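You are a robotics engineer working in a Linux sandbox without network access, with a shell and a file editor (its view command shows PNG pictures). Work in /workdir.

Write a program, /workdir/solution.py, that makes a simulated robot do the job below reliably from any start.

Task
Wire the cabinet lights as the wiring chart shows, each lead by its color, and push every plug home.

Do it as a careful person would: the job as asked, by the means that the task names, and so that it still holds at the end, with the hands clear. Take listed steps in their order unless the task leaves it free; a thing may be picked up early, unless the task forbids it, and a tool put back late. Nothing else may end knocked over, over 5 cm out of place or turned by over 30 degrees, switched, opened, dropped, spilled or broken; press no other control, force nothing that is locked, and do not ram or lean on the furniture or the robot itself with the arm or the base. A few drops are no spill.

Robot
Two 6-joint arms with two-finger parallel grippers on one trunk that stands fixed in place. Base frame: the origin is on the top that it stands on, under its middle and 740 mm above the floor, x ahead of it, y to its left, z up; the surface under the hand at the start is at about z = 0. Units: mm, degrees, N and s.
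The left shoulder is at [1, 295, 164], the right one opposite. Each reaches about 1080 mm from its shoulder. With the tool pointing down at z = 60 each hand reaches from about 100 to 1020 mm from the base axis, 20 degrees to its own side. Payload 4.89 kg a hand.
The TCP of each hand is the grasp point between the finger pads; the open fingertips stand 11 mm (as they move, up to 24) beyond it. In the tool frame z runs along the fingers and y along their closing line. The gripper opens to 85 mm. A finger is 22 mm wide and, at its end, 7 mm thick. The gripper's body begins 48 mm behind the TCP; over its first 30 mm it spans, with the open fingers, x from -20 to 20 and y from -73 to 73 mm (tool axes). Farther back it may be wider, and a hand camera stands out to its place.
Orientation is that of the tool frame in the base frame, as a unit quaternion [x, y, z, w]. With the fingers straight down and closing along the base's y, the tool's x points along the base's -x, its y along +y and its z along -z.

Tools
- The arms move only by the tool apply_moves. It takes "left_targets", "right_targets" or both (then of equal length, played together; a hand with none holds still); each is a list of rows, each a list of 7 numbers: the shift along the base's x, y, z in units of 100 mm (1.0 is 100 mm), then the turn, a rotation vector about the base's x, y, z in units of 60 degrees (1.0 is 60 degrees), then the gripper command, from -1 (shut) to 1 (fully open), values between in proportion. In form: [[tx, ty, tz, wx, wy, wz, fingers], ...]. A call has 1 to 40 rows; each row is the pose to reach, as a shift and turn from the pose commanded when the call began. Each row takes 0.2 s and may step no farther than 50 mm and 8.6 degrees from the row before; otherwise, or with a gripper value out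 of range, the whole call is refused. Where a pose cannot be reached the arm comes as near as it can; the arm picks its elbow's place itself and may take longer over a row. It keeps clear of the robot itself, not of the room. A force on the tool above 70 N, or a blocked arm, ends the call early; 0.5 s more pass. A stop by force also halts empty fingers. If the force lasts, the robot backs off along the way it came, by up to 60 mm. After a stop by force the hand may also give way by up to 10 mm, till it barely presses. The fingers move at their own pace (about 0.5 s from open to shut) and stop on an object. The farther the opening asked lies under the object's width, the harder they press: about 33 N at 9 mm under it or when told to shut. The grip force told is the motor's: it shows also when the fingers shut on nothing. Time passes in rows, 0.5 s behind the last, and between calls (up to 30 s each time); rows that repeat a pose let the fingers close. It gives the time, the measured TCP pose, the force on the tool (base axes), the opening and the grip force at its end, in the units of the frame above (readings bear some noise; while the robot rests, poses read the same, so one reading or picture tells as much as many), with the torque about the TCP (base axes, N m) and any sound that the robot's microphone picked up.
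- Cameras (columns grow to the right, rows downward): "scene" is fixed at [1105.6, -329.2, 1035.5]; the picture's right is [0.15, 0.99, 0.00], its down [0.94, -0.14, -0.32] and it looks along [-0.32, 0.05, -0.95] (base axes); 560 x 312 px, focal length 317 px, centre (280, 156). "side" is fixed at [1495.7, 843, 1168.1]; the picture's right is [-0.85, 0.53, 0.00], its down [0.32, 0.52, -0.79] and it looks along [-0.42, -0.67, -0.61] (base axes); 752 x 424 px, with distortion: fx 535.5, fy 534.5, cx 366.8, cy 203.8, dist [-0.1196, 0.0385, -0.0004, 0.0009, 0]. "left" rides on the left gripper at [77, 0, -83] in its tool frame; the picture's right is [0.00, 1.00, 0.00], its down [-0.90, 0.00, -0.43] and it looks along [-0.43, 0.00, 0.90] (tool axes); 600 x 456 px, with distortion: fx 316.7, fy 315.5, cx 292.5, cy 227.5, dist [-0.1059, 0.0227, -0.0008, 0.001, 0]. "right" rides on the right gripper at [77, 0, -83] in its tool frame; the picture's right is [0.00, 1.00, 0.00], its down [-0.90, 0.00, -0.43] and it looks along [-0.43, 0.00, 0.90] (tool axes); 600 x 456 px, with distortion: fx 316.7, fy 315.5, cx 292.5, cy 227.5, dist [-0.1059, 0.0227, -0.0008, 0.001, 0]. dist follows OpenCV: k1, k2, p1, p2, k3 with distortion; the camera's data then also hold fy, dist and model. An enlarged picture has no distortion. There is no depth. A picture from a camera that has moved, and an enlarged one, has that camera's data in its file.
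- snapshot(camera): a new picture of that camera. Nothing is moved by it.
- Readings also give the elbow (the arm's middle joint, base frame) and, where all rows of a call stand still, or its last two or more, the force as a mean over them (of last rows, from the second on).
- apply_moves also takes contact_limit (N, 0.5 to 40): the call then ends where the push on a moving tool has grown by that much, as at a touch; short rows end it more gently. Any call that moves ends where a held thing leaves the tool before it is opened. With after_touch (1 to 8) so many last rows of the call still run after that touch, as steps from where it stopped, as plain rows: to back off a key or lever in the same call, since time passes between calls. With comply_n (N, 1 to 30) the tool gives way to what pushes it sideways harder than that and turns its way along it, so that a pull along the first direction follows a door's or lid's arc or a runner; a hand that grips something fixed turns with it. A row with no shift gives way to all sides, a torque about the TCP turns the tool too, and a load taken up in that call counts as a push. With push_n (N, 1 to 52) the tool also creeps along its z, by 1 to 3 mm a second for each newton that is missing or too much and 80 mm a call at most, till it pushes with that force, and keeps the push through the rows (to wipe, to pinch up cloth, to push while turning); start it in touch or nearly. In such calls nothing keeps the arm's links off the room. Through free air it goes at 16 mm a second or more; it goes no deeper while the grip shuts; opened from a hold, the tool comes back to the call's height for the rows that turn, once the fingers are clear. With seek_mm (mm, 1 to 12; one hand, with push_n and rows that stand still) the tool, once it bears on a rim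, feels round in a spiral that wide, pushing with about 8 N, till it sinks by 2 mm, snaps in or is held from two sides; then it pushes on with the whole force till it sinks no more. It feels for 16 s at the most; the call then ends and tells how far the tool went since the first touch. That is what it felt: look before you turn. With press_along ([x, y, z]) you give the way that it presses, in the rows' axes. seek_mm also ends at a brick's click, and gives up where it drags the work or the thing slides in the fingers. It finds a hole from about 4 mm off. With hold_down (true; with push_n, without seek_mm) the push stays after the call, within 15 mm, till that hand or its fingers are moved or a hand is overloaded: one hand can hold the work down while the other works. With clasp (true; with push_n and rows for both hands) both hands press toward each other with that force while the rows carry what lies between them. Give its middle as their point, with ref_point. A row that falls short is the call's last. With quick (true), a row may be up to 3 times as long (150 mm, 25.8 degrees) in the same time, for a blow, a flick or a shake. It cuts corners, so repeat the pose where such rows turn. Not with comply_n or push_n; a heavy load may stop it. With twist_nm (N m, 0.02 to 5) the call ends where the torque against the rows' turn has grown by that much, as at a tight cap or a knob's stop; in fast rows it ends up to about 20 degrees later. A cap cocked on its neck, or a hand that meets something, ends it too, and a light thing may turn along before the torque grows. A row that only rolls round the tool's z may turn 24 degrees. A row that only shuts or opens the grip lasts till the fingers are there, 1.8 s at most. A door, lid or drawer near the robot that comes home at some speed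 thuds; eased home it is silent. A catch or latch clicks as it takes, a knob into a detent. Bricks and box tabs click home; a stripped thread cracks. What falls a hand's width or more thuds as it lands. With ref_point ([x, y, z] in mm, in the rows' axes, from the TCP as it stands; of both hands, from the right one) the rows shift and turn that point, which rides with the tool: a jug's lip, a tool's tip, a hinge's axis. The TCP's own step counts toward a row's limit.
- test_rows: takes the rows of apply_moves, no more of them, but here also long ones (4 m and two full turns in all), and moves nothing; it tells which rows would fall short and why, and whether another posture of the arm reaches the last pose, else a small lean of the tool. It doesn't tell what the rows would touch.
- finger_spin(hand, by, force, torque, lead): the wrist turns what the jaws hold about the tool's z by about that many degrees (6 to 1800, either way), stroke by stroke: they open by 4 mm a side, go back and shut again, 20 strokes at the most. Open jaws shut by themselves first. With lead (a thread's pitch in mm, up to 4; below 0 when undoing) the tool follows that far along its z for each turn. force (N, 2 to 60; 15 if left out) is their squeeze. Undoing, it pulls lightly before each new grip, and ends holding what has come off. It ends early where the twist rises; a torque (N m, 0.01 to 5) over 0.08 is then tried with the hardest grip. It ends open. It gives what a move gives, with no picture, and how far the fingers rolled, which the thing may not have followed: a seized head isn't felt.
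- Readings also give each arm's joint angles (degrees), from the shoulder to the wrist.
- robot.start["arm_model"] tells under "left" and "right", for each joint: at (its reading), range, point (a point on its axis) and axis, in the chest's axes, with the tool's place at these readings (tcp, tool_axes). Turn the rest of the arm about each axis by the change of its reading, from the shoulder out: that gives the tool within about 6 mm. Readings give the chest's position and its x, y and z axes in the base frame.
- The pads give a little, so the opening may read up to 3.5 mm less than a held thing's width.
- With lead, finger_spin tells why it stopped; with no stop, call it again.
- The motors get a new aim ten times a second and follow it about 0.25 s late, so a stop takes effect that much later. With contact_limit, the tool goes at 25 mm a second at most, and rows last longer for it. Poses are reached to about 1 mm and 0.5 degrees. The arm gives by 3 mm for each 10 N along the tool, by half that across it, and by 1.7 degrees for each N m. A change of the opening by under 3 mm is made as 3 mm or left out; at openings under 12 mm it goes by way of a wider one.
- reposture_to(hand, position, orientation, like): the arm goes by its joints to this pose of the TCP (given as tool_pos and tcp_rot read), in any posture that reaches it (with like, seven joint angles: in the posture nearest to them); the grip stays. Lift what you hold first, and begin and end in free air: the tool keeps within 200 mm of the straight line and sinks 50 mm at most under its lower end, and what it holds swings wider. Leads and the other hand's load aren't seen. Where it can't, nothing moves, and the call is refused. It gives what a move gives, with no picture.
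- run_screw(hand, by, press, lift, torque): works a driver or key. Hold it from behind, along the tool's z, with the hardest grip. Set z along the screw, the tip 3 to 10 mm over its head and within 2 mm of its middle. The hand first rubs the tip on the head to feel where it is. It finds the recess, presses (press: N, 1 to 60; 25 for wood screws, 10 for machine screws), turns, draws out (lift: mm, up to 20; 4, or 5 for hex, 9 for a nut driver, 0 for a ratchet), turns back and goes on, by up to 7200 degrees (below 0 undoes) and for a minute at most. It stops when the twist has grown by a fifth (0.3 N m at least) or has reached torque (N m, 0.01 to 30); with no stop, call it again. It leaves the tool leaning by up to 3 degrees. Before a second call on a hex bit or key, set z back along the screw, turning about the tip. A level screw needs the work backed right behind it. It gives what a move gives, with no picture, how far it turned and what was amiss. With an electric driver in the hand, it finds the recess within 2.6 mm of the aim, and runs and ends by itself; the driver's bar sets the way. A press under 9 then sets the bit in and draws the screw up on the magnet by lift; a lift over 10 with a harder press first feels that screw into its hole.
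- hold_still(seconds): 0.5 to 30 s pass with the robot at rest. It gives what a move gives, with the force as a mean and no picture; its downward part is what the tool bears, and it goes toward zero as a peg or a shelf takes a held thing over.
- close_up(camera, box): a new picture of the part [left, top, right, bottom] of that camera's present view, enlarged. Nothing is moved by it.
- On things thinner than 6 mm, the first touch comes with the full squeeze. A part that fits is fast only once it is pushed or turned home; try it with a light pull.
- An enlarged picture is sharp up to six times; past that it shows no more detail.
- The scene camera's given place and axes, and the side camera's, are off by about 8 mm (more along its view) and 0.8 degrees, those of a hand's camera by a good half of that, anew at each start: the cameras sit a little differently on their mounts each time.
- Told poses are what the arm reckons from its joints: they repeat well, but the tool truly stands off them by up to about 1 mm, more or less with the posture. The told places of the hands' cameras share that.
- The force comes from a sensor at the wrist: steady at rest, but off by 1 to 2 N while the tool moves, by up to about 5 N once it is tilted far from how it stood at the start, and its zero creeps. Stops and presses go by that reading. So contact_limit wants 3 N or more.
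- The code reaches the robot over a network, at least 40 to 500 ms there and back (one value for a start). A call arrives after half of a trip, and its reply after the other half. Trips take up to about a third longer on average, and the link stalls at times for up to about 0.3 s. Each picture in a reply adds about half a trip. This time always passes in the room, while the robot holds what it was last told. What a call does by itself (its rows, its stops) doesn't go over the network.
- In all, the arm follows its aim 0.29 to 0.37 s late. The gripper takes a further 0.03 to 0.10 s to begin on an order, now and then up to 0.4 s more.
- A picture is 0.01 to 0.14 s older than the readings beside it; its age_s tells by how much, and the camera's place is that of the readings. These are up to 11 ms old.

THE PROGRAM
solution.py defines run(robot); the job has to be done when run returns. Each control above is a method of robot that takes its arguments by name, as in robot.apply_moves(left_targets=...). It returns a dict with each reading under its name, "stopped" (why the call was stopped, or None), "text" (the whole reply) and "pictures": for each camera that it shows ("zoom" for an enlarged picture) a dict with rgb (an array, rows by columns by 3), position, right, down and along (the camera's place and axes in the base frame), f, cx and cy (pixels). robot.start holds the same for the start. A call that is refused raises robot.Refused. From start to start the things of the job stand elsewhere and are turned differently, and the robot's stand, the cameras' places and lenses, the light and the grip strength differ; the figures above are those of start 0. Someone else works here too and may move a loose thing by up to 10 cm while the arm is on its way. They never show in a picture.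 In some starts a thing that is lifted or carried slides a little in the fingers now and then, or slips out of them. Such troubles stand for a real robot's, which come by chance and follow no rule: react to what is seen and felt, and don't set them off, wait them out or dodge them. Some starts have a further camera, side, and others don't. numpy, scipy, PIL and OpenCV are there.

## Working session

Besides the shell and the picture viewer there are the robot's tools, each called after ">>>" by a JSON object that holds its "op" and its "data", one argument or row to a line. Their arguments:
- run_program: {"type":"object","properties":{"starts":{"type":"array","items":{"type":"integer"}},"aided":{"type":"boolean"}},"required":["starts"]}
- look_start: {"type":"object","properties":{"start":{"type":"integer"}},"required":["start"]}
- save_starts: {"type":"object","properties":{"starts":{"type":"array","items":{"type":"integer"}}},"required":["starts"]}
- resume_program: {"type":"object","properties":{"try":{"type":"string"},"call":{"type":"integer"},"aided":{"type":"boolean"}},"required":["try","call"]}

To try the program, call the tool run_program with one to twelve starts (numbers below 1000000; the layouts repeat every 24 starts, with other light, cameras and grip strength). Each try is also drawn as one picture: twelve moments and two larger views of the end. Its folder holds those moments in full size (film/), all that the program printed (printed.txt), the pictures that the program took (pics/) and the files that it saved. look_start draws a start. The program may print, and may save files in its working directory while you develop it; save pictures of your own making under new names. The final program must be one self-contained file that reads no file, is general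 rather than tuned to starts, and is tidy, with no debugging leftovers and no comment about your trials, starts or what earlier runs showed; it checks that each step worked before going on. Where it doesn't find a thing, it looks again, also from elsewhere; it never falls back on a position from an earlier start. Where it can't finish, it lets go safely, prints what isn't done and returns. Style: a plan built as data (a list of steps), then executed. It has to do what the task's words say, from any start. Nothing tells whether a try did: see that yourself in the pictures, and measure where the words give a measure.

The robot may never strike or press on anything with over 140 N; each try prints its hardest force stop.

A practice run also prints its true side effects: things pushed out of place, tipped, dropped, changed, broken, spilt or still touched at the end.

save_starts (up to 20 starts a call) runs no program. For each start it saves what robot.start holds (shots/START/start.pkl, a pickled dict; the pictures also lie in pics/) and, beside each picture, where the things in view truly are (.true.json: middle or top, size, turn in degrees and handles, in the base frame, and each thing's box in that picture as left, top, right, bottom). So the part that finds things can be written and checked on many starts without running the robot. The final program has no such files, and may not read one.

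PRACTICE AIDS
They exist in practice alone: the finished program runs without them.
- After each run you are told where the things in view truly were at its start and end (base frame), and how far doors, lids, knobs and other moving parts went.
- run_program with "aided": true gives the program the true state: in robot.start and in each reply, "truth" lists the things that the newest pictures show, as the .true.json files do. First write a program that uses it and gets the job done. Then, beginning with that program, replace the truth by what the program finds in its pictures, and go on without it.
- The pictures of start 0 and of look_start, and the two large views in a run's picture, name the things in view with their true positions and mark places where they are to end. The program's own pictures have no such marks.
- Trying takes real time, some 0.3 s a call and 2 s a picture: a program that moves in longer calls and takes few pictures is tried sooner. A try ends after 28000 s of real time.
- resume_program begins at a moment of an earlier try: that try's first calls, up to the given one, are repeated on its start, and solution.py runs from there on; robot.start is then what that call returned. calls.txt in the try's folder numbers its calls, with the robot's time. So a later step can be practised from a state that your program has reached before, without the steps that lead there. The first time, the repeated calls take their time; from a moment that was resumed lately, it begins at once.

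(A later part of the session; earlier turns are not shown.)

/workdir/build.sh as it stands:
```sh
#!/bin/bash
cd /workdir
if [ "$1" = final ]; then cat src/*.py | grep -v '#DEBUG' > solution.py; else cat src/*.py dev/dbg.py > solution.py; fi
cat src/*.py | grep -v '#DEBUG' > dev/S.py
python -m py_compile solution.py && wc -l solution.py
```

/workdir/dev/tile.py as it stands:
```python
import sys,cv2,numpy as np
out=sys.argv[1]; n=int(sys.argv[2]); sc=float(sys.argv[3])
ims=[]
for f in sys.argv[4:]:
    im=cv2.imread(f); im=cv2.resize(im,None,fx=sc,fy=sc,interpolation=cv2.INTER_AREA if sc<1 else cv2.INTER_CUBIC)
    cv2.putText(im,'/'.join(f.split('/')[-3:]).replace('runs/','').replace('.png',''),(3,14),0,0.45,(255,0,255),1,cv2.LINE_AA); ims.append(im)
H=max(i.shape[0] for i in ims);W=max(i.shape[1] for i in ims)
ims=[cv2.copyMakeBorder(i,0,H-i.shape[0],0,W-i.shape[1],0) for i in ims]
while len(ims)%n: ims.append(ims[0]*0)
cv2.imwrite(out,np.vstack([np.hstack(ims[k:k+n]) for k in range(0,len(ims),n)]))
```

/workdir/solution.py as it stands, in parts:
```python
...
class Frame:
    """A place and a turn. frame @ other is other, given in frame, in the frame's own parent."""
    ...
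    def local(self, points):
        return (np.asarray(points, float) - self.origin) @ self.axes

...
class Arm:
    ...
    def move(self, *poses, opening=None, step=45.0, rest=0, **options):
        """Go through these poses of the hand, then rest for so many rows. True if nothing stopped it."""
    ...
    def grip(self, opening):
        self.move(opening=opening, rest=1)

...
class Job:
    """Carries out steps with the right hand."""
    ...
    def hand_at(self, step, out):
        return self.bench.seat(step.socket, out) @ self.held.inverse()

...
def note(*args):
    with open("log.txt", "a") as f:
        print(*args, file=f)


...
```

View /workdir/runs/014_start40/film.png

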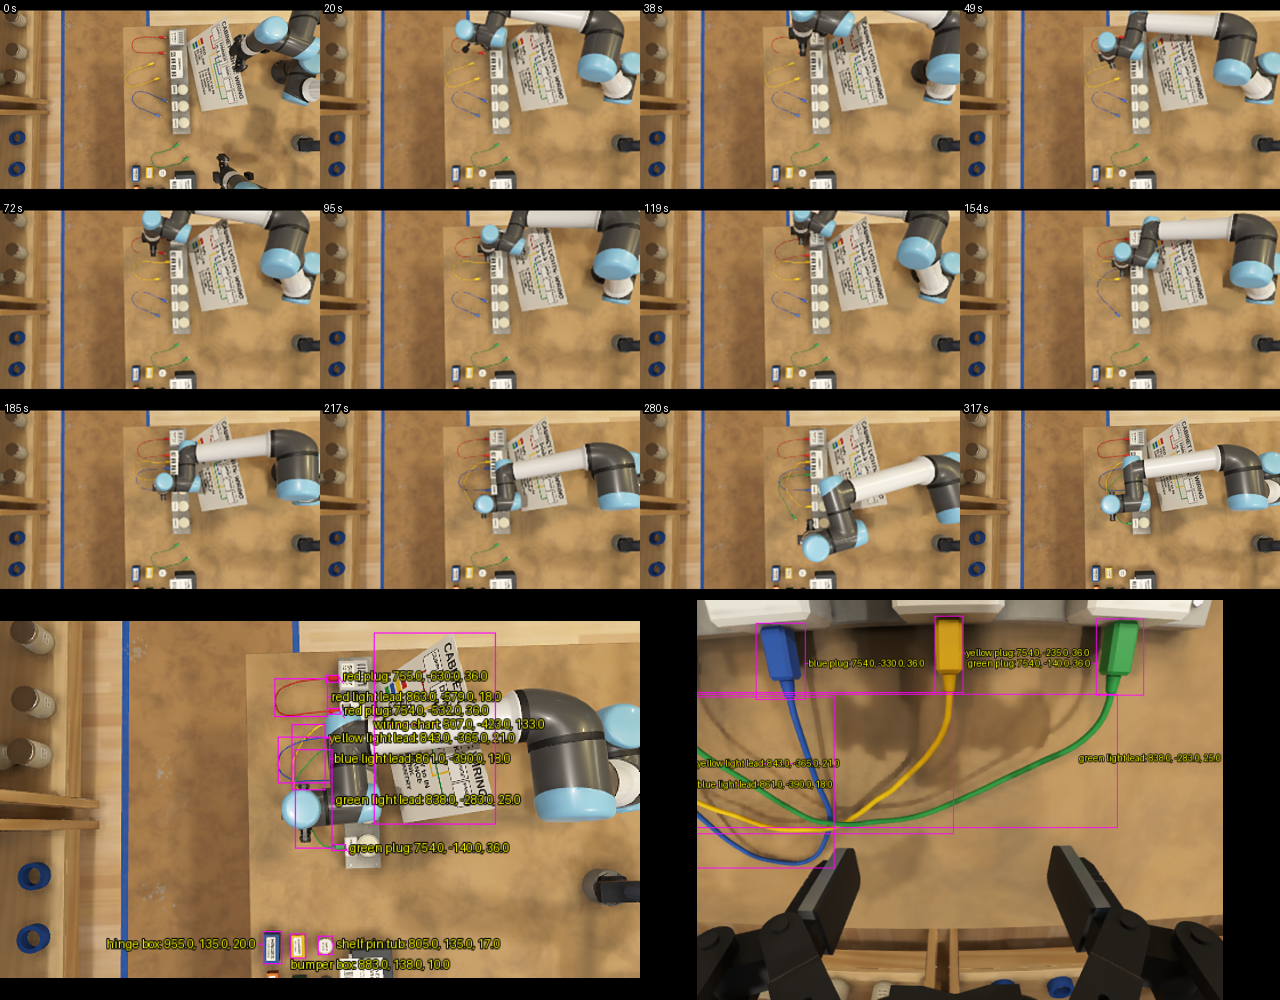

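```bash
cd /workdir && cat > dev/moved.py <<'EOF'
import re,glob,sys,numpy as np
for d in sorted(sum((glob.glob(p) for p in sys.argv[1:]),[])):
    first={}; seen=set(); out=[]; color=None; looks=0; extra=[]
    for line in open(d+'/log.txt'):
        if line.startswith('====='):
            color=line.split()[2][0]; looks=0
        if 'plugs:' in line:
            looks+=1
            if color is None:
                for c,u,v,m in re.findall(r'([rygb])\[\s*(-?\d+)\.\s+(-?\d+)\.\]/-?\d+ m([\d.]+)',line):
                    if float(m)>0.72: first.setdefault(c,[]).append((int(u),int(v)))
        if line.startswith('Grasp'):
            u,v=map(float,re.search(r'plug \[\s*(-?[\d.]+)\s+(-?[\d.]+)',line).groups())
            if color not in seen:
                seen.add(color)
                out.append('%s %.0f (%d)'%(color,min([np.hypot(u-a,v-b) for a,b in first.get(color,[(999,999)])]),looks))
            else: extra.append(looks)
    print(d,out,extra)
EOF
python dev/moved.py 'runs/011*' 'runs/012*' 'runs/013*' 'runs/014*'
```

```text
runs/011_start10 ['y 1 (1)', 'r 1 (1)', 'b 1 (1)', 'g 1 (1)'] [1, 1, 1, 2]
runs/011_start15 ['y 0 (1)', 'r 1 (1)', 'b 1 (1)', 'g 1 (1)'] [1, 1, 1, 1, 3]
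runs/011_start2 ['r 1 (1)', 'y 0 (1)', 'b 46 (2)', 'g 1 (1)'] [1, 1, 1, 2]
runs/011_start22 ['r 1 (1)', 'b 1 (1)', 'y 1 (1)', 'g 1 (1)'] [1, 1, 1, 1, 1, 2, 2, 1, 1, 1, 1, 1]
runs/011_start23 ['y 1 (1)', 'r 1 (1)', 'b 9 (1)', 'g 0 (1)'] [1, 1, 1, 2, 2]
runs/011_start4 ['r 1 (1)', 'y 0 (1)', 'b 73 (2)', 'g 0 (1)'] [1, 1, 1, 1, 1, 2]
runs/011_start6 ['y 0 (1)', 'r 0 (1)', 'b 0 (1)', 'g 1 (1)'] [1, 1, 1, 3]
runs/011_start9 ['r 1 (1)', 'y 0 (1)', 'b 1 (1)', 'g 1 (1)'] [1, 1, 1, 2]
runs/012_start25 ['y 0 (1)', 'r 0 (1)', 'b 0 (1)', 'g 1 (1)'] [1, 1, 1, 2]
runs/012_start27 ['y 1 (1)', 'r 1 (1)', 'b 1 (1)', 'g 1 (1)'] [1, 1, 1, 2]
runs/012_start29 ['r 0 (1)', 'y 1 (1)', 'b 0 (1)', 'g 1 (1)'] [1, 1, 1, 2]
runs/012_start31 ['r 1 (1)', 'y 1 (1)', 'b 1 (1)', 'g 1 (1)'] [1, 1, 1, 1, 2]
runs/012_start32 ['r 1 (1)', 'b 1 (1)', 'y 0 (1)', 'g 0 (1)'] [1, 1, 1, 1, 3]
runs/012_start46 ['r 0 (1)', 'y 1 (1)', 'b 1 (1)', 'g 0 (1)'] [1, 1, 2, 1, 2]
runs/013_start35 ['r 1 (1)', 'y 1 (1)', 'b 1 (1)', 'g 196 (2)'] [1, 1, 2, 2]
runs/013_start46 ['r 0 (1)', 'y 1 (1)', 'b 1 (1)', 'g 0 (1)'] [1, 1, 2, 1, 1, 2]
runs/014_start36 ['y 0 (1)', 'r 1 (1)', 'b 0 (1)', 'g 1 (1)'] [1, 1, 1, 3]
runs/014_start37 ['r 2 (1)', 'y 0 (1)', 'b 0 (1)', 'g 1 (1)'] [1, 1, 2, 1, 2]
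runs/014_start38 ['r 1 (1)', 'y 1 (1)', 'b 43 (2)', 'g 1 (1)'] [1, 1, 1, 2]
runs/014_start40 ['y 0 (1)', 'r 1 (1)', 'b 1 (1)', 'g 1 (1)'] [1, 1, 1, 3]
runs/014_start41 ['r 1 (1)', 'y 45 (2)', 'b 2 (1)', 'g 0 (1)'] [1, 1, 1, 3]
runs/014_start42 ['y 1 (1)', 'r 1 (1)', 'b 1 (1)', 'g 1 (1)'] [1, 1, 1, 2]
runs/014_start43 ['r 1 (1)', 'y 0 (1)', 'b 1 (1)', 'g 1 (1)'] [1, 1, 1, 2]
runs/014_start44 ['r 1 (1)', 'y 1 (1)', 'b 63 (2)', 'g 1 (1)'] [1, 1, 1, 2]
runs/014_start45 ['r 1 (1)', 'y 1 (1)', 'b 0 (1)', 'g 1 (1)'] [1, 2, 2, 2]
```

```bash
cd /workdir && cat > dev/faults.py <<'EOF'

# TEST ONLY: exercises the recovery code
COUNT = {"carry": 0, "pick": 0, "push": 0}
_carry, _pick, _push = Job.carry, Job.pick, Job.push_home


def _drop(job):
    job.arm.grip(26)
    job.arm.move(rest=2)
    job.arm.grip(0)


def carry(self, goal):
    if goal.origin[2] > 30:
        COUNT["carry"] += 1
        n = COUNT["carry"]
        if n in (1, 5, 8, 11):
            note("FAULT drop in carry", n)
            now = self.arm.aim @ self.held
            mid = (now.origin + goal.origin) / 2
            u, v, _ = self.bench.rail.local(mid)
            yaw = {1: 0, 5: 135, 8: -135, 11: 90}[n]
            _carry(self, self.bench.rail @ Frame([max(u, 75), v, 58], yaw))
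            _drop(self)
    _carry(self, goal)


def pick(self, plug, view):
    COUNT["pick"] += 1
    shift = {3: [0, 13, 0], 9: [45, 30, 0], 14: [-24, 3, 0]}.get(COUNT["pick"])
    if shift:
        note("FAULT wrong place", shift)
        plug.frame = plug.frame @ Frame(shift)
    _pick(self, plug, view)


def push_home(self, step):
    COUNT["push"] += 1
    if COUNT["push"] in (3, 6):
        note("FAULT drop before the push")
        self.arm.move(self.hand_at(step, 12))
        _drop(self)
    _push(self, step)


Job.carry, Job.pick, Job.push_home = carry, pick, push_home
EOF
./build.sh && cat dev/faults.py >> solution.py
```

```text
1228 solution.py
```

>>> {"op": "run_program", "data": {
  "starts": [51,53,71],
  "aided": true
}}

```text
start 51: the program ran to its end; ended at 23 s after 16 calls; force stops 0; side effects: none; picture: runs/015_start51/film.png
truly, at the start (base frame, mm): red light lead middle [810.0, -732.0, 3.0]; red plug middle [691.0, -717.0, 7.0], turned 59.0 degrees; red plug middle [740.0, -635.0, 7.0], turned 59.0 degrees; yellow light lead middle [825.0, -463.0, 3.0]; yellow plug middle [712.0, -503.0, 7.0], turned 86.0 degrees; yellow plug middle [719.0, -407.0, 7.0], turned 86.0 degrees; blue light lead middle [890.0, -224.0, 3.0]; blue plug middle [809.0, -312.0, 7.0], turned 114.0 degrees; blue plug middle [770.0, -225.0, 7.0], turned 114.0 degrees; green light lead middle [857.0, -83.0, 3.0]; green plug middle [740.0, -110.0, 7.0], turned 79.0 degrees; green plug middle [758.0, -15.0, 7.0], turned 79.0 degrees; contents label middle [610.0, 145.0, 75.0], turned 90.0 degrees; label feeder middle [584.0, 145.0, 38.0], turned 90.0 degrees; shelf pin tub middle [705.0, 85.0, 17.0], turned 90.0 degrees; wiring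 chart middle [403.0, -491.0, 133.0], turned 89.0 degrees
truly, at the end (base frame, mm): red light lead middle [810.0, -732.0, 3.0]; red plug middle [691.0, -717.0, 7.0], turned 59.0 degrees; red plug middle [740.0, -635.0, 7.0], turned 59.0 degrees; yellow light lead middle [825.0, -463.0, 3.0]; yellow plug middle [712.0, -503.0, 7.0], turned 86.0 degrees; yellow plug middle [719.0, -407.0, 7.0], turned 86.0 degrees; blue light lead middle [890.0, -224.0, 3.0]; blue plug middle [809.0, -312.0, 7.0], turned 114.0 degrees; blue plug middle [770.0, -225.0, 7.0], turned 114.0 degrees; green light lead middle [857.0, -83.0, 3.0]; green plug middle [740.0, -110.0, 7.0], turned 79.0 degrees; green plug middle [758.0, -15.0, 7.0], turned 79.0 degrees; wiring chart middle [403.0, -491.0, 133.0], turned 89.0 degrees; carton leaflet middle [437.0, 489.0, 133.0], turned 93.0 degrees; contents label middle [610.0, 145.0, 75.0], turned 90.0 degrees; label feeder middle [584.0, 145.0, 38.0], turned 90.0 degrees
The wiring isn't finished: the chart can't be read
time 22.3 calls 16

start 53: the program ran to its end; ended at 534 s after 260 calls; force stops 0; side effects: none; picture: runs/015_start53/film.png
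truly, at the start (base frame, mm): red light lead middle [885.0, -694.0, 3.0]; red plug middle [765.0, -695.0, 7.0], turned 67.0 degrees; red plug middle [803.0, -607.0, 7.0], turned 67.0 degrees; yellow light lead middle [915.0, -411.0, 3.0]; yellow plug middle [838.0, -478.0, 7.0], turned 122.0 degrees; yellow plug middle [786.0, -396.0, 7.0], turned 122.0 degrees; blue light lead middle [968.0, -323.0, 3.0]; blue plug middle [856.0, -366.0, 7.0], turned 88.0 degrees; blue plug middle [860.0, -270.0, 7.0], turned 88.0 degrees; green light lead middle [919.0, -67.0, 3.0]; green plug middle [837.0, -154.0, 7.0], turned 113.0 degrees; green plug middle [799.0, -66.0, 7.0], turned 113.0 degrees; wiring chart middle [508.0, -496.0, 133.0], turned 90.0 degrees
truly, at the end (base frame, mm): red light lead middle [863.0, -629.0, 18.0]; red plug middle [755.0, -680.0, 36.0], turned 90.0 degrees; red plug middle [755.0, -582.0, 36.0], turned 90.0 degrees; yellow light lead middle [838.0, -424.0, 16.0]; yellow plug middle [755.0, -544.0, 36.0], turned 90.0 degrees; yellow plug middle [754.0, -285.0, 36.0], turned 90.0 degrees; blue light lead middle [861.0, -449.0, 16.0]; blue plug middle [755.0, -506.0, 36.0], turned 90.0 degrees; blue plug middle [754.0, -380.0, 36.0], turned 90.0 degrees; green light lead middle [838.0, -330.0, 21.0]; green plug middle [754.0, -468.0, 36.0], turned 90.0 degrees; green plug middle [754.0, -190.0, 36.0], turned 90.0 degrees; shelf pin tub middle [805.0, 85.0, 17.0], turned 90.0 degrees; bumper box middle [880.0, 85.0, 10.0], turned 88.0 degrees; wiring chart middle [508.0, -496.0, 133.0], turned 90.0 degrees; hinge box middle [955.0, 85.0, 20.0], turned 88.0 degrees
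Plan: red lead into IN; red lead into SUPPLY; yellow lead into RANGE; yellow lead into 1; blue lead into 2; blue lead into SINK; green lead into 3; green lead into PANTRY
red lead into IN: the plug slipped out
red lead into SUPPLY: the fingers met something on the way down
yellow lead into RANGE: the plug isn't in the socket
yellow lead into RANGE: the plug slipped out
blue lead into 2: the fingers shut to 0.0 mm
blue lead into 2: the plug slipped out
blue lead into 2: the plug isn't in the socket
blue lead into SINK: the plug slipped out
blue lead into SINK: the plug has shifted in the fingers
All plugs are home.
time 534.1 calls 260

start 71: the program ran to its end; ended at 1259 s after 516 calls; force stops 0; side effects: none; picture: runs/015_start71/film.png
truly, at the start (base frame, mm): red light lead middle [947.0, -653.0, 3.0]; red plug middle [833.0, -691.0, 7.0], turned 85.0 degrees; red plug middle [842.0, -595.0, 7.0], turned 85.0 degrees; yellow light lead middle [935.0, -359.0, 4.0]; yellow plug middle [852.0, -446.0, 7.0], turned 113.0 degrees; yellow plug middle [815.0, -358.0, 7.0], turned 113.0 degrees; blue light lead middle [969.0, -262.0, 4.0]; blue plug middle [857.0, -277.0, 7.0], turned 71.0 degrees; blue plug middle [869.0, -188.0, 7.0], turned 72.0 degrees; green light lead middle [964.0, -61.0, 3.0]; green plug middle [848.0, -30.0, 7.0], turned 51.0 degrees; green plug middle [908.0, 45.0, 7.0], turned 51.0 degrees; wiring chart middle [567.0, -496.0, 133.0], turned 90.0 degrees; contents label middle [760.0, 195.0, 75.0], turned 90.0 degrees; label feeder middle [734.0, 195.0, 38.0], turned 90.0 degrees; shelf pin tub middle [855.0, 135.0, 17.0], turned 90.0 degrees
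truly, at the end (base frame, mm): red light lead middle [912.0, -585.0, 18.0]; red plug middle [805.0, -630.0, 36.0], turned 90.0 degrees; red plug middle [804.0, -532.0, 36.0], turned 90.0 degrees; yellow light lead middle [893.0, -369.0, 21.0]; yellow plug middle [805.0, -494.0, 36.0], turned 90.0 degrees; yellow plug middle [804.0, -235.0, 36.0], turned 90.0 degrees; blue light lead middle [931.0, -361.0, 12.0]; blue plug middle [848.0, -437.0, 10.0], turned 92.0 degrees; blue plug middle [804.0, -330.0, 36.0], turned 90.0 degrees; green light lead middle [951.0, -349.0, 9.0]; green plug middle [805.0, -418.0, 36.0], turned 90.0 degrees; green plug middle [959.0, -182.0, 7.0], turned 14.0 degrees; shelf pin tub middle [855.0, 135.0, 17.0], turned 90.0 degrees; bumper box middle [930.0, 135.0, 10.0], turned 88.0 degrees; hinge box middle [1005.0, 135.0, 20.0], turned 88.0 degrees; wiring chart middle [567.0, -496.0, 133.0], turned 90.0 degrees
Plan: yellow lead into 1; red lead into IN; red lead into SUPPLY; blue lead into 2; yellow lead into RANGE; blue lead into SINK; green lead into 3; green lead into PANTRY
yellow lead into 1: the plug slipped out
red lead into IN: the fingers met something on the way down
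red lead into SUPPLY: the plug isn't in the socket
red lead into SUPPLY: the plug slipped out
yellow lead into RANGE: the plug isn't found
yellow lead into RANGE: the plug isn't found
yellow lead into RANGE: the plug isn't found
yellow lead into RANGE: the plug isn't found
blue lead into SINK: the fingers shut to 0.0 mm
blue lead into SINK: the plug slipped out
blue lead into SINK: the plug isn't in the socket
green lead into 3: the plug slipped out
green lead into 3: the plug has shifted in the fingers
green lead into PANTRY: there is no way to grip the plug
green lead into PANTRY: there is no way to grip the plug
green lead into PANTRY: there is no way to grip the plug
green lead into PANTRY: there is no way to grip the plug
yellow lead into RANGE: the lead is caught
yellow lead into RANGE: the lead is caught
blue lead into 2: the plug isn't in the socket
yellow lead into RANGE: there is no way to grip the plug
yellow lead into RANGE: there is no way to grip the plug
yellow lead into RANGE: there is no way to grip the plug
green lead into PANTRY: there is no way to grip the plug
green lead into PANTRY: there is no way to grip the plug
green lead into PANTRY: there is no way to grip the plug
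green lead into PANTRY: there is no way to grip the plug
blue lead into 2: the plug has to be gripped anew, in a better place
blue lead into 2: there is no free spot for the plug
blue lead into 2: the plug has shifted in the fingers
blue lead into 2: the plug isn't in the socket
blue lead into 2: the plug didn't go home
blue lead into 2: the lead is caught
yellow lead into RANGE: the fingers met something on the way down
yellow lead into RANGE: the plug has to be gripped anew, in a better place
green lead into PANTRY: the plug slipped out
green lead into PANTRY: there is no way to grip the plug
green lead into PANTRY: there is no way to grip the plug
green lead into PANTRY: there is no way to grip the plug
Not done: blue lead into 2; green lead into PANTRY
time 1258.5 calls 516
```

```bash
cd /workdir && cat runs/015_start51/log.txt | cut -c1-180; ls runs/015_start51/pics/*.png; python dev/tile.py dev/t.png 3 0.8 runs/015_start51/pics/*right.png
```

```text
  #1 t 3.0 l pos [399.3 259.9 420.2] [ 0.   0.  -0.1] err [-0.6  0.   0.2] F [-0.3 -0.3 -0.2] open 85.3 j4 94.1   
  #2 t 4.5 r pos [ 653.7 -281.8  360. ] [0. 0. 0.] err [0.  0.1 0. ] F [-0.6 -0.3 -0.5] open 85.3 j4 72.2   
  #3 t 6.5 r pos [ 679.5 -440.5  360.2] [0.  0.  0.1] err [-0.4 -0.4  0.2] F [-0.5  0.8  0.5] open 85.3 j4 70.2   
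  picture call 4 snapshot
rail 0.8180434107780457 [ 640.9 -523.1    0. ] 0.0
  #5 t 9.6 r pos [ 545.9 -492.7  319.7] [-0.2 30.  -0.3] err [-0.2  0.4  0.1] F [ 0.2 -0.2  1.1] open 85.3 j4 73.4   
  picture call 6 snapshot
  #7 t 12.3 r pos [ 678.2 -523.2  147.4] [ 0.2 -0.   0.2] err [ 0.3 -0.1  0.4] F [-0.1 -0.7 -0.6] open 85.3 j4 93.5   
  picture call 8 snapshot
adjusted [-0.94  2.31  1.04  0.21 -0.26 -0.21] [ 642.77 -526.19    0.  ] -0.1 [] 0.07 3
  #9 t 15.1 r pos [ 548.1 -586.2  338.9] [-0.4 29.9 -0.5] err [ 0.3 -0.2 -0.7] F [-0.6 -0.7  0.8] open 85.3 j4 67.3   
  picture call 10 snapshot
  #11 t 17.7 r pos [ 547.9 -405.6  340. ] [-0.1 30.   0.2] err [-0.3  0.4  0.4] F [-0.4 -1.3  0.4] open 85.3 j4 70.4   
  picture call 12 snapshot
  #13 t 20.0 r pos [ 607.8 -496.1  369.1] [-0.1 30.   0.2] err [-0.2  0.  -0.5] F [-0.7 -0.1  0.1] open 85.3 j4 51.6   
  picture call 14 snapshot
  #15 t 22.3 r pos [ 498.2 -495.9  369.6] [ 0.2 30.1 -0.2] err [ 0.2  0.  -0. ] F [ 0.3 -1.3  0.9] open 85.3 j4 74.0   
  picture call 16 snapshot
end 22.3
runs/015_start51/pics/000_left.png
runs/015_start51/pics/000_right.png
runs/015_start51/pics/000_scene.png
runs/015_start51/pics/000_side.png
runs/015_start51/pics/005_right.png
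runs/015_start51/pics/007_right.png
runs/015_start51/pics/010_right.png
runs/015_start51/pics/012_right.png
runs/015_start51/pics/015_right.png
runs/015_start51/pics/017_right.png
runs/015_start51/pics/019_right.png
```

View /workdir/dev/t.png

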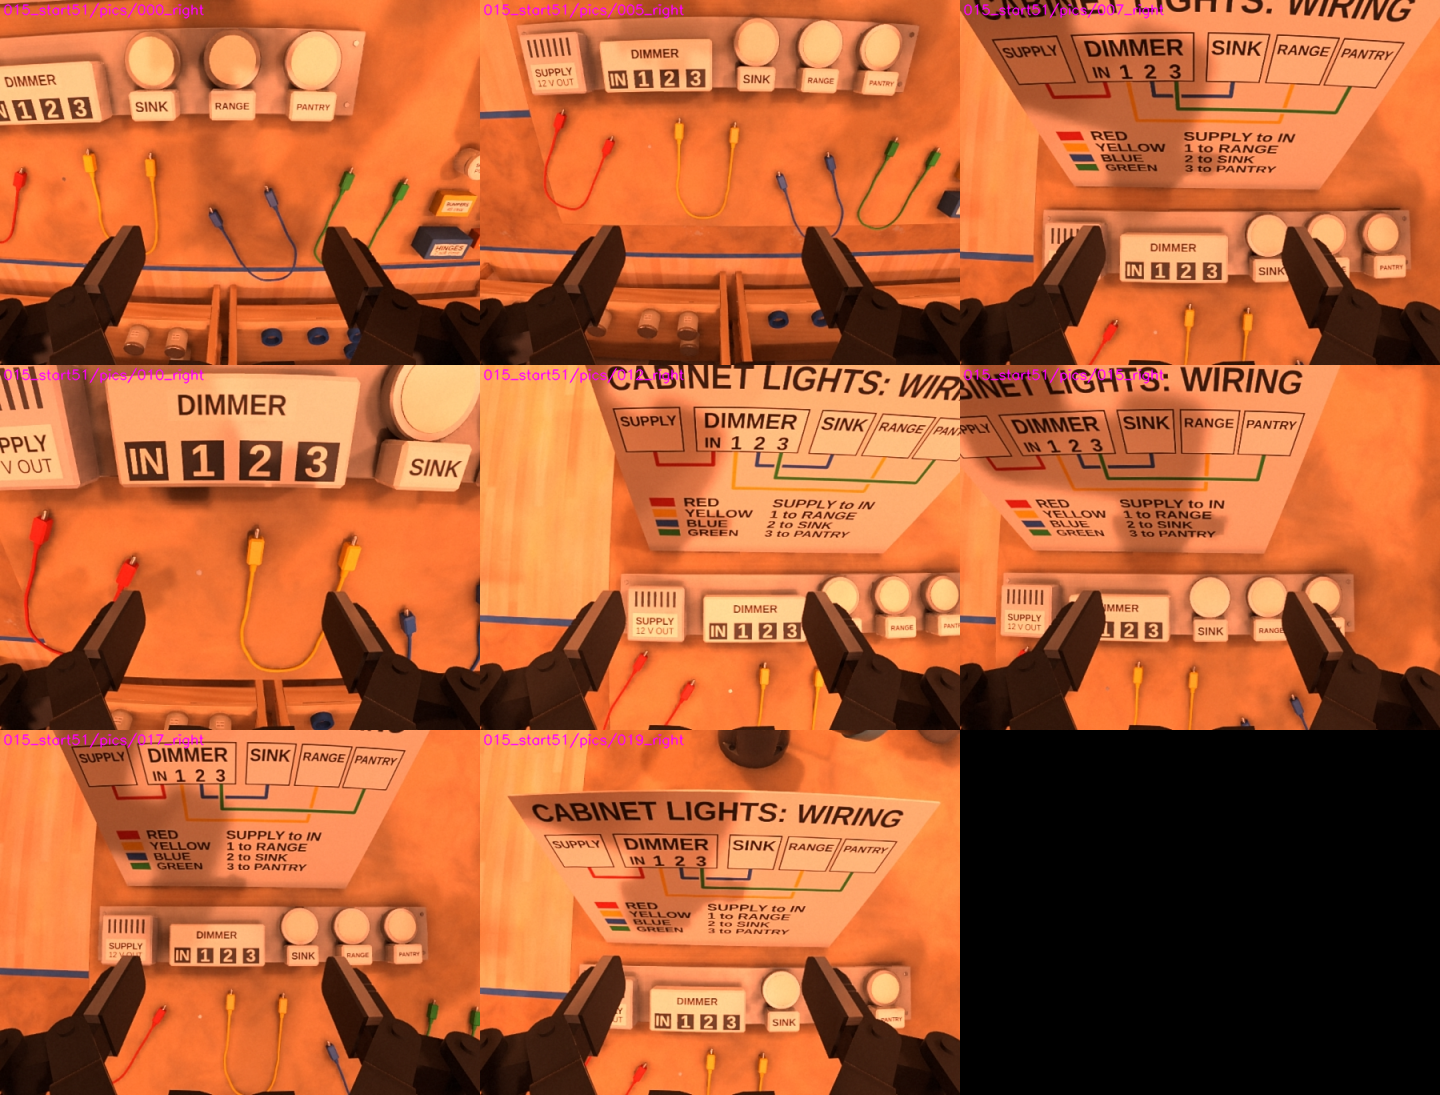

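>>> {"op": "save_starts", "data": {
  "starts": [51,100,101,102,103,104,105,106,107,108,109,110,111,112,113,114,115,116,117,118]
}}

```text
shots/51: start.pkl, pics/000_scene.true.json, pics/000_right.true.json, pics/000_left.true.json, pics/000_side.true.json
shots/100: start.pkl, pics/000_scene.true.json, pics/000_right.true.json, pics/000_left.true.json, pics/000_side.true.json
shots/101: start.pkl, pics/000_scene.true.json, pics/000_right.true.json, pics/000_left.true.json, pics/000_side.true.json
shots/102: start.pkl, pics/000_scene.true.json, pics/000_right.true.json, pics/000_left.true.json, pics/000_side.true.json
shots/103: start.pkl, pics/000_scene.true.json, pics/000_right.true.json, pics/000_left.true.json, pics/000_side.true.json
shots/104: start.pkl, pics/000_scene.true.json, pics/000_right.true.json, pics/000_left.true.json, pics/000_side.true.json
shots/105: start.pkl, pics/000_scene.true.json, pics/000_right.true.json, pics/000_left.true.json, pics/000_side.true.json
shots/106: start.pkl, pics/000_scene.true.json, pics/000_right.true.json, pics/000_left.true.json, pics/000_side.true.json
shots/107: start.pkl, pics/000_scene.true.json, pics/000_right.true.json, pics/000_left.true.json, pics/000_side.true.json
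shots/108: start.pkl, pics/000_scene.true.json, pics/000_right.true.json, pics/000_left.true.json, pics/000_side.true.json
shots/109: start.pkl, pics/000_scene.true.json, pics/000_right.true.json, pics/000_left.true.json, pics/000_side.true.json
shots/110: start.pkl, pics/000_scene.true.json, pics/000_right.true.json, pics/000_left.true.json, pics/000_side.true.json
shots/111: start.pkl, pics/000_scene.true.json, pics/000_right.true.json, pics/000_left.true.json, pics/000_side.true.json
shots/112: start.pkl, pics/000_scene.true.json, pics/000_right.true.json, pics/000_left.true.json, pics/000_side.true.json
shots/113: start.pkl, pics/000_scene.true.json, pics/000_right.true.json, pics/000_left.true.json, pics/000_side.true.json
shots/114: start.pkl, pics/000_scene.true.json, pics/000_right.true.json, pics/000_left.true.json, pics/000_side.true.json
shots/115: start.pkl, pics/000_scene.true.json, pics/000_right.true.json, pics/000_left.true.json, pics/000_side.true.json
shots/116: start.pkl, pics/000_scene.true.json, pics/000_right.true.json, pics/000_left.true.json, pics/000_side.true.json
shots/117: start.pkl, pics/000_scene.true.json, pics/000_right.true.json, pics/000_left.true.json, pics/000_side.true.json
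shots/118: start.pkl, pics/000_scene.true.json, pics/000_right.true.json, pics/000_left.true.json, pics/000_side.true.json
```

>>> {"op": "save_starts", "data": {
  "starts": [119,120,121,122,123,124,125,126,127,128,129,130,131,132,133,134,135,136,137,138]
}}

```text
shots/119: start.pkl, pics/000_scene.true.json, pics/000_right.true.json, pics/000_left.true.json, pics/000_side.true.json
shots/120: start.pkl, pics/000_scene.true.json, pics/000_right.true.json, pics/000_left.true.json, pics/000_side.true.json
shots/121: start.pkl, pics/000_scene.true.json, pics/000_right.true.json, pics/000_left.true.json, pics/000_side.true.json
shots/122: start.pkl, pics/000_scene.true.json, pics/000_right.true.json, pics/000_left.true.json, pics/000_side.true.json
shots/123: start.pkl, pics/000_scene.true.json, pics/000_right.true.json, pics/000_left.true.json, pics/000_side.true.json
shots/124: start.pkl, pics/000_scene.true.json, pics/000_right.true.json, pics/000_left.true.json, pics/000_side.true.json
shots/125: start.pkl, pics/000_scene.true.json, pics/000_right.true.json, pics/000_left.true.json, pics/000_side.true.json
shots/126: start.pkl, pics/000_scene.true.json, pics/000_right.true.json, pics/000_left.true.json, pics/000_side.true.json
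shots/127: start.pkl, pics/000_scene.true.json, pics/000_right.true.json, pics/000_left.true.json, pics/000_side.true.json
shots/128: start.pkl, pics/000_scene.true.json, pics/000_right.true.json, pics/000_left.true.json, pics/000_side.true.json
shots/129: start.pkl, pics/000_scene.true.json, pics/000_right.true.json, pics/000_left.true.json, pics/000_side.true.json
shots/130: start.pkl, pics/000_scene.true.json, pics/000_right.true.json, pics/000_left.true.json, pics/000_side.true.json
shots/131: start.pkl, pics/000_scene.true.json, pics/000_right.true.json, pics/000_left.true.json, pics/000_side.true.json
shots/132: start.pkl, pics/000_scene.true.json, pics/000_right.true.json, pics/000_left.true.json, pics/000_side.true.json
shots/133: start.pkl, pics/000_scene.true.json, pics/000_right.true.json, pics/000_left.true.json, pics/000_side.true.json
shots/134: start.pkl, pics/000_scene.true.json, pics/000_right.true.json, pics/000_left.true.json, pics/000_side.true.json
shots/135: start.pkl, pics/000_scene.true.json, pics/000_right.true.json, pics/000_left.true.json, pics/000_side.true.json
shots/136: start.pkl, pics/000_scene.true.json, pics/000_right.true.json, pics/000_left.true.json, pics/000_side.true.json
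shots/137: start.pkl, pics/000_scene.true.json, pics/000_right.true.json, pics/000_left.true.json, pics/000_side.true.json
shots/138: start.pkl, pics/000_scene.true.json, pics/000_right.true.json, pics/000_left.true.json, pics/000_side.true.json
```

```bash
cd /workdir; cat dev/t5.py; ls shots | wc -l; du -sh shots runs
```

```text
import pickle,numpy as np,time,cv2
import S
np.set_printoptions(suppress=True,precision=2,linewidth=170)
cal=pickle.load(open('/workdir/dev/cal.pkl','rb'))
for st in cal:
    O=pickle.load(open(f'/workdir/runs/008_start{st}/out.pkl','rb'))
    rail=S.Frame(cal[st][1],cal[st][2]); V={k:S.View(O[k],cal[st][0]) for k in O}
    pal=S.Palette(V['over'],rail)
    for v in V.values(): pal.paint(v)
    _,ch=S.read_chart(V['chart'],rail)
    boxes=[S.Box(rail,[-105,-222,0],[0,399,55.3]),S.Box(ch@S.Frame([0,0,265],0,-29),[-3,-210,-303],[0,210,0])]
    print(st,boxes[1].corners[[0,1]])
    for k in ('over','p1','p2','top'):
        t0=time.time(); ps=S.find_plugs(V[k],rail,boxes); out=[]
        for p in ps:
            tr=min([t for t in O[k]['truth'] if t['name']==p.color+' plug'],key=lambda t:np.linalg.norm(p.frame.origin-t['centre']),default=None)
            if tr is None: out.append((p.color,'none',round(p.match,2),rail.local(p.frame.origin)[:2].round())); continue
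            d=np.linalg.norm(p.frame.origin-tr['centre']); dy=S.wrap(p.frame.yaw+90-tr['yaw'])
            out.append(f'{p.color[0]} {d:.1f} {dy:.0f} m{p.match:.2f}'+(f'!!!{rail.local(p.frame.origin)[:2].round()}' if d>3 or abs(dy)>8 else ''))
        print('   ',k,round(time.time()-t0,1),out)
64
290M	shots
931M	runs
```

```bash
cd /workdir && python - <<'EOF'
import cv2,numpy as np,glob
sts=sorted(int(p.split('/')[1]) for p in glob.glob('shots/*'))
ims=[]
for s in sts:
    im=cv2.resize(cv2.imread(f'shots/{s}/pics/000_right.png'),(180,137),interpolation=cv2.INTER_AREA)
    cv2.putText(im,str(s),(70,130),0,0.55,(255,255,255),2); ims.append(im)
cv2.imwrite('dev/t.png',np.vstack([np.hstack(ims[k:k+8]) for k in range(0,64,8)]))
EOF
```

```text
(no output)
```

View /workdir/dev/t.png

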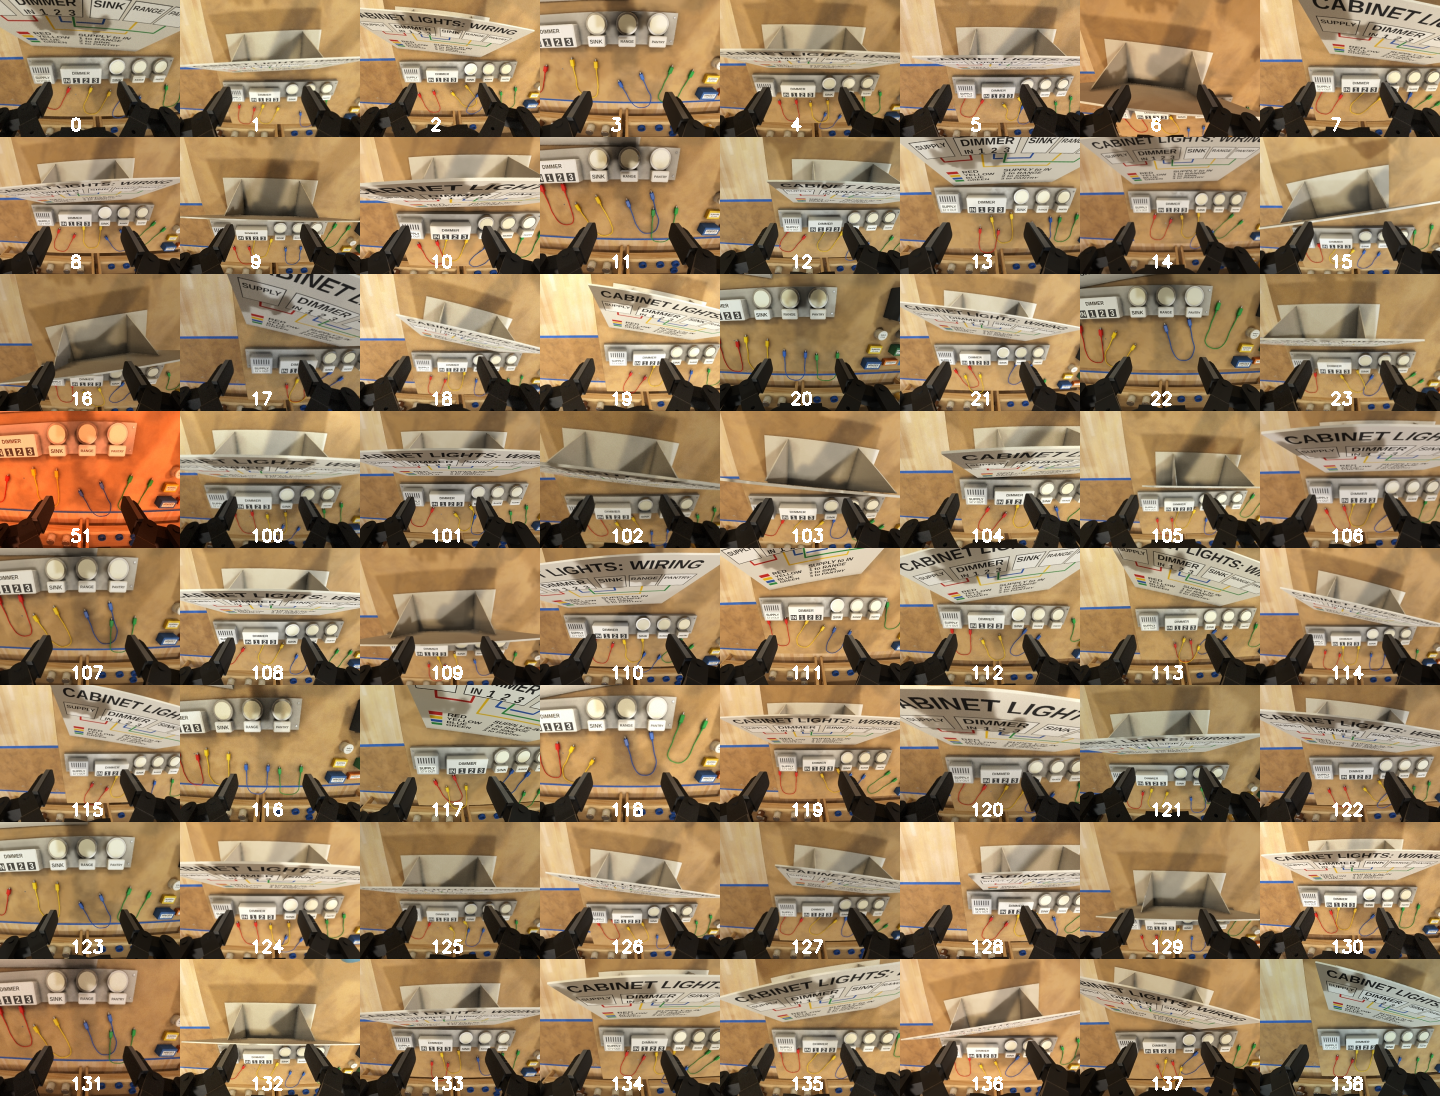

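```bash
cd /workdir && python dev/tile.py dev/t.png 2 0.7 shots/51/pics/*.png
```

```text
(no output)
```

View /workdir/dev/t.png

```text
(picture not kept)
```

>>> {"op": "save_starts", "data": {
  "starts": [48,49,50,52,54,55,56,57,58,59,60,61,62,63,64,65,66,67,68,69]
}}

```text
shots/48: start.pkl, pics/000_scene.true.json, pics/000_right.true.json, pics/000_left.true.json, pics/000_side.true.json
shots/49: start.pkl, pics/000_scene.true.json, pics/000_right.true.json, pics/000_left.true.json, pics/000_side.true.json
shots/50: start.pkl, pics/000_scene.true.json, pics/000_right.true.json, pics/000_left.true.json, pics/000_side.true.json
shots/52: start.pkl, pics/000_scene.true.json, pics/000_right.true.json, pics/000_left.true.json, pics/000_side.true.json
shots/54: start.pkl, pics/000_scene.true.json, pics/000_right.true.json, pics/000_left.true.json, pics/000_side.true.json
shots/55: start.pkl, pics/000_scene.true.json, pics/000_right.true.json, pics/000_left.true.json, pics/000_side.true.json
shots/56: start.pkl, pics/000_scene.true.json, pics/000_right.true.json, pics/000_left.true.json, pics/000_side.true.json
shots/57: start.pkl, pics/000_scene.true.json, pics/000_right.true.json, pics/000_left.true.json, pics/000_side.true.json
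shots/58: start.pkl, pics/000_scene.true.json, pics/000_right.true.json, pics/000_left.true.json, pics/000_side.true.json
shots/59: start.pkl, pics/000_scene.true.json, pics/000_right.true.json, pics/000_left.true.json, pics/000_side.true.json
shots/60: start.pkl, pics/000_scene.true.json, pics/000_right.true.json, pics/000_left.true.json, pics/000_side.true.json
shots/61: start.pkl, pics/000_scene.true.json, pics/000_right.true.json, pics/000_left.true.json, pics/000_side.true.json
shots/62: start.pkl, pics/000_scene.true.json, pics/000_right.true.json, pics/000_left.true.json, pics/000_side.true.json
shots/63: start.pkl, pics/000_scene.true.json, pics/000_right.true.json, pics/000_left.true.json, pics/000_side.true.json
shots/64: start.pkl, pics/000_scene.true.json, pics/000_right.true.json, pics/000_left.true.json, pics/000_side.true.json
shots/65: start.pkl, pics/000_scene.true.json, pics/000_right.true.json, pics/000_left.true.json, pics/000_side.true.json
shots/66: start.pkl, pics/000_scene.true.json, pics/000_right.true.json, pics/000_left.true.json, pics/000_side.true.json
shots/67: start.pkl, pics/000_scene.true.json, pics/000_right.true.json, pics/000_left.true.json, pics/000_side.true.json
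shots/68: start.pkl, pics/000_scene.true.json, pics/000_right.true.json, pics/000_left.true.json, pics/000_side.true.json
shots/69: start.pkl, pics/000_scene.true.json, pics/000_right.true.json, pics/000_left.true.json, pics/000_side.true.json
```

>>> {"op": "save_starts", "data": {
  "starts": [70,72,73,74,75,76,77,78,79,80,81,82,83,84,85,86,87,88,89,90]
}}

```text
shots/70: start.pkl, pics/000_scene.true.json, pics/000_right.true.json, pics/000_left.true.json, pics/000_side.true.json
shots/72: start.pkl, pics/000_scene.true.json, pics/000_right.true.json, pics/000_left.true.json, pics/000_side.true.json
shots/73: start.pkl, pics/000_scene.true.json, pics/000_right.true.json, pics/000_left.true.json, pics/000_side.true.json
shots/74: start.pkl, pics/000_scene.true.json, pics/000_right.true.json, pics/000_left.true.json, pics/000_side.true.json
shots/75: start.pkl, pics/000_scene.true.json, pics/000_right.true.json, pics/000_left.true.json, pics/000_side.true.json
shots/76: start.pkl, pics/000_scene.true.json, pics/000_right.true.json, pics/000_left.true.json, pics/000_side.true.json
shots/77: start.pkl, pics/000_scene.true.json, pics/000_right.true.json, pics/000_left.true.json, pics/000_side.true.json
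shots/78: start.pkl, pics/000_scene.true.json, pics/000_right.true.json, pics/000_left.true.json, pics/000_side.true.json
shots/79: start.pkl, pics/000_scene.true.json, pics/000_right.true.json, pics/000_left.true.json, pics/000_side.true.json
shots/80: start.pkl, pics/000_scene.true.json, pics/000_right.true.json, pics/000_left.true.json, pics/000_side.true.json
shots/81: start.pkl, pics/000_scene.true.json, pics/000_right.true.json, pics/000_left.true.json, pics/000_side.true.json
shots/82: start.pkl, pics/000_scene.true.json, pics/000_right.true.json, pics/000_left.true.json, pics/000_side.true.json
shots/83: start.pkl, pics/000_scene.true.json, pics/000_right.true.json, pics/000_left.true.json, pics/000_side.true.json
shots/84: start.pkl, pics/000_scene.true.json, pics/000_right.true.json, pics/000_left.true.json, pics/000_side.true.json
shots/85: start.pkl, pics/000_scene.true.json, pics/000_right.true.json, pics/000_left.true.json, pics/000_side.true.json
shots/86: start.pkl, pics/000_scene.true.json, pics/000_right.true.json, pics/000_left.true.json, pics/000_side.true.json
shots/87: start.pkl, pics/000_scene.true.json, pics/000_right.true.json, pics/000_left.true.json, pics/000_side.true.json
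shots/88: start.pkl, pics/000_scene.true.json, pics/000_right.true.json, pics/000_left.true.json, pics/000_side.true.json
shots/89: start.pkl, pics/000_scene.true.json, pics/000_right.true.json, pics/000_left.true.json, pics/000_side.true.json
shots/90: start.pkl, pics/000_scene.true.json, pics/000_right.true.json, pics/000_left.true.json, pics/000_side.true.json
```

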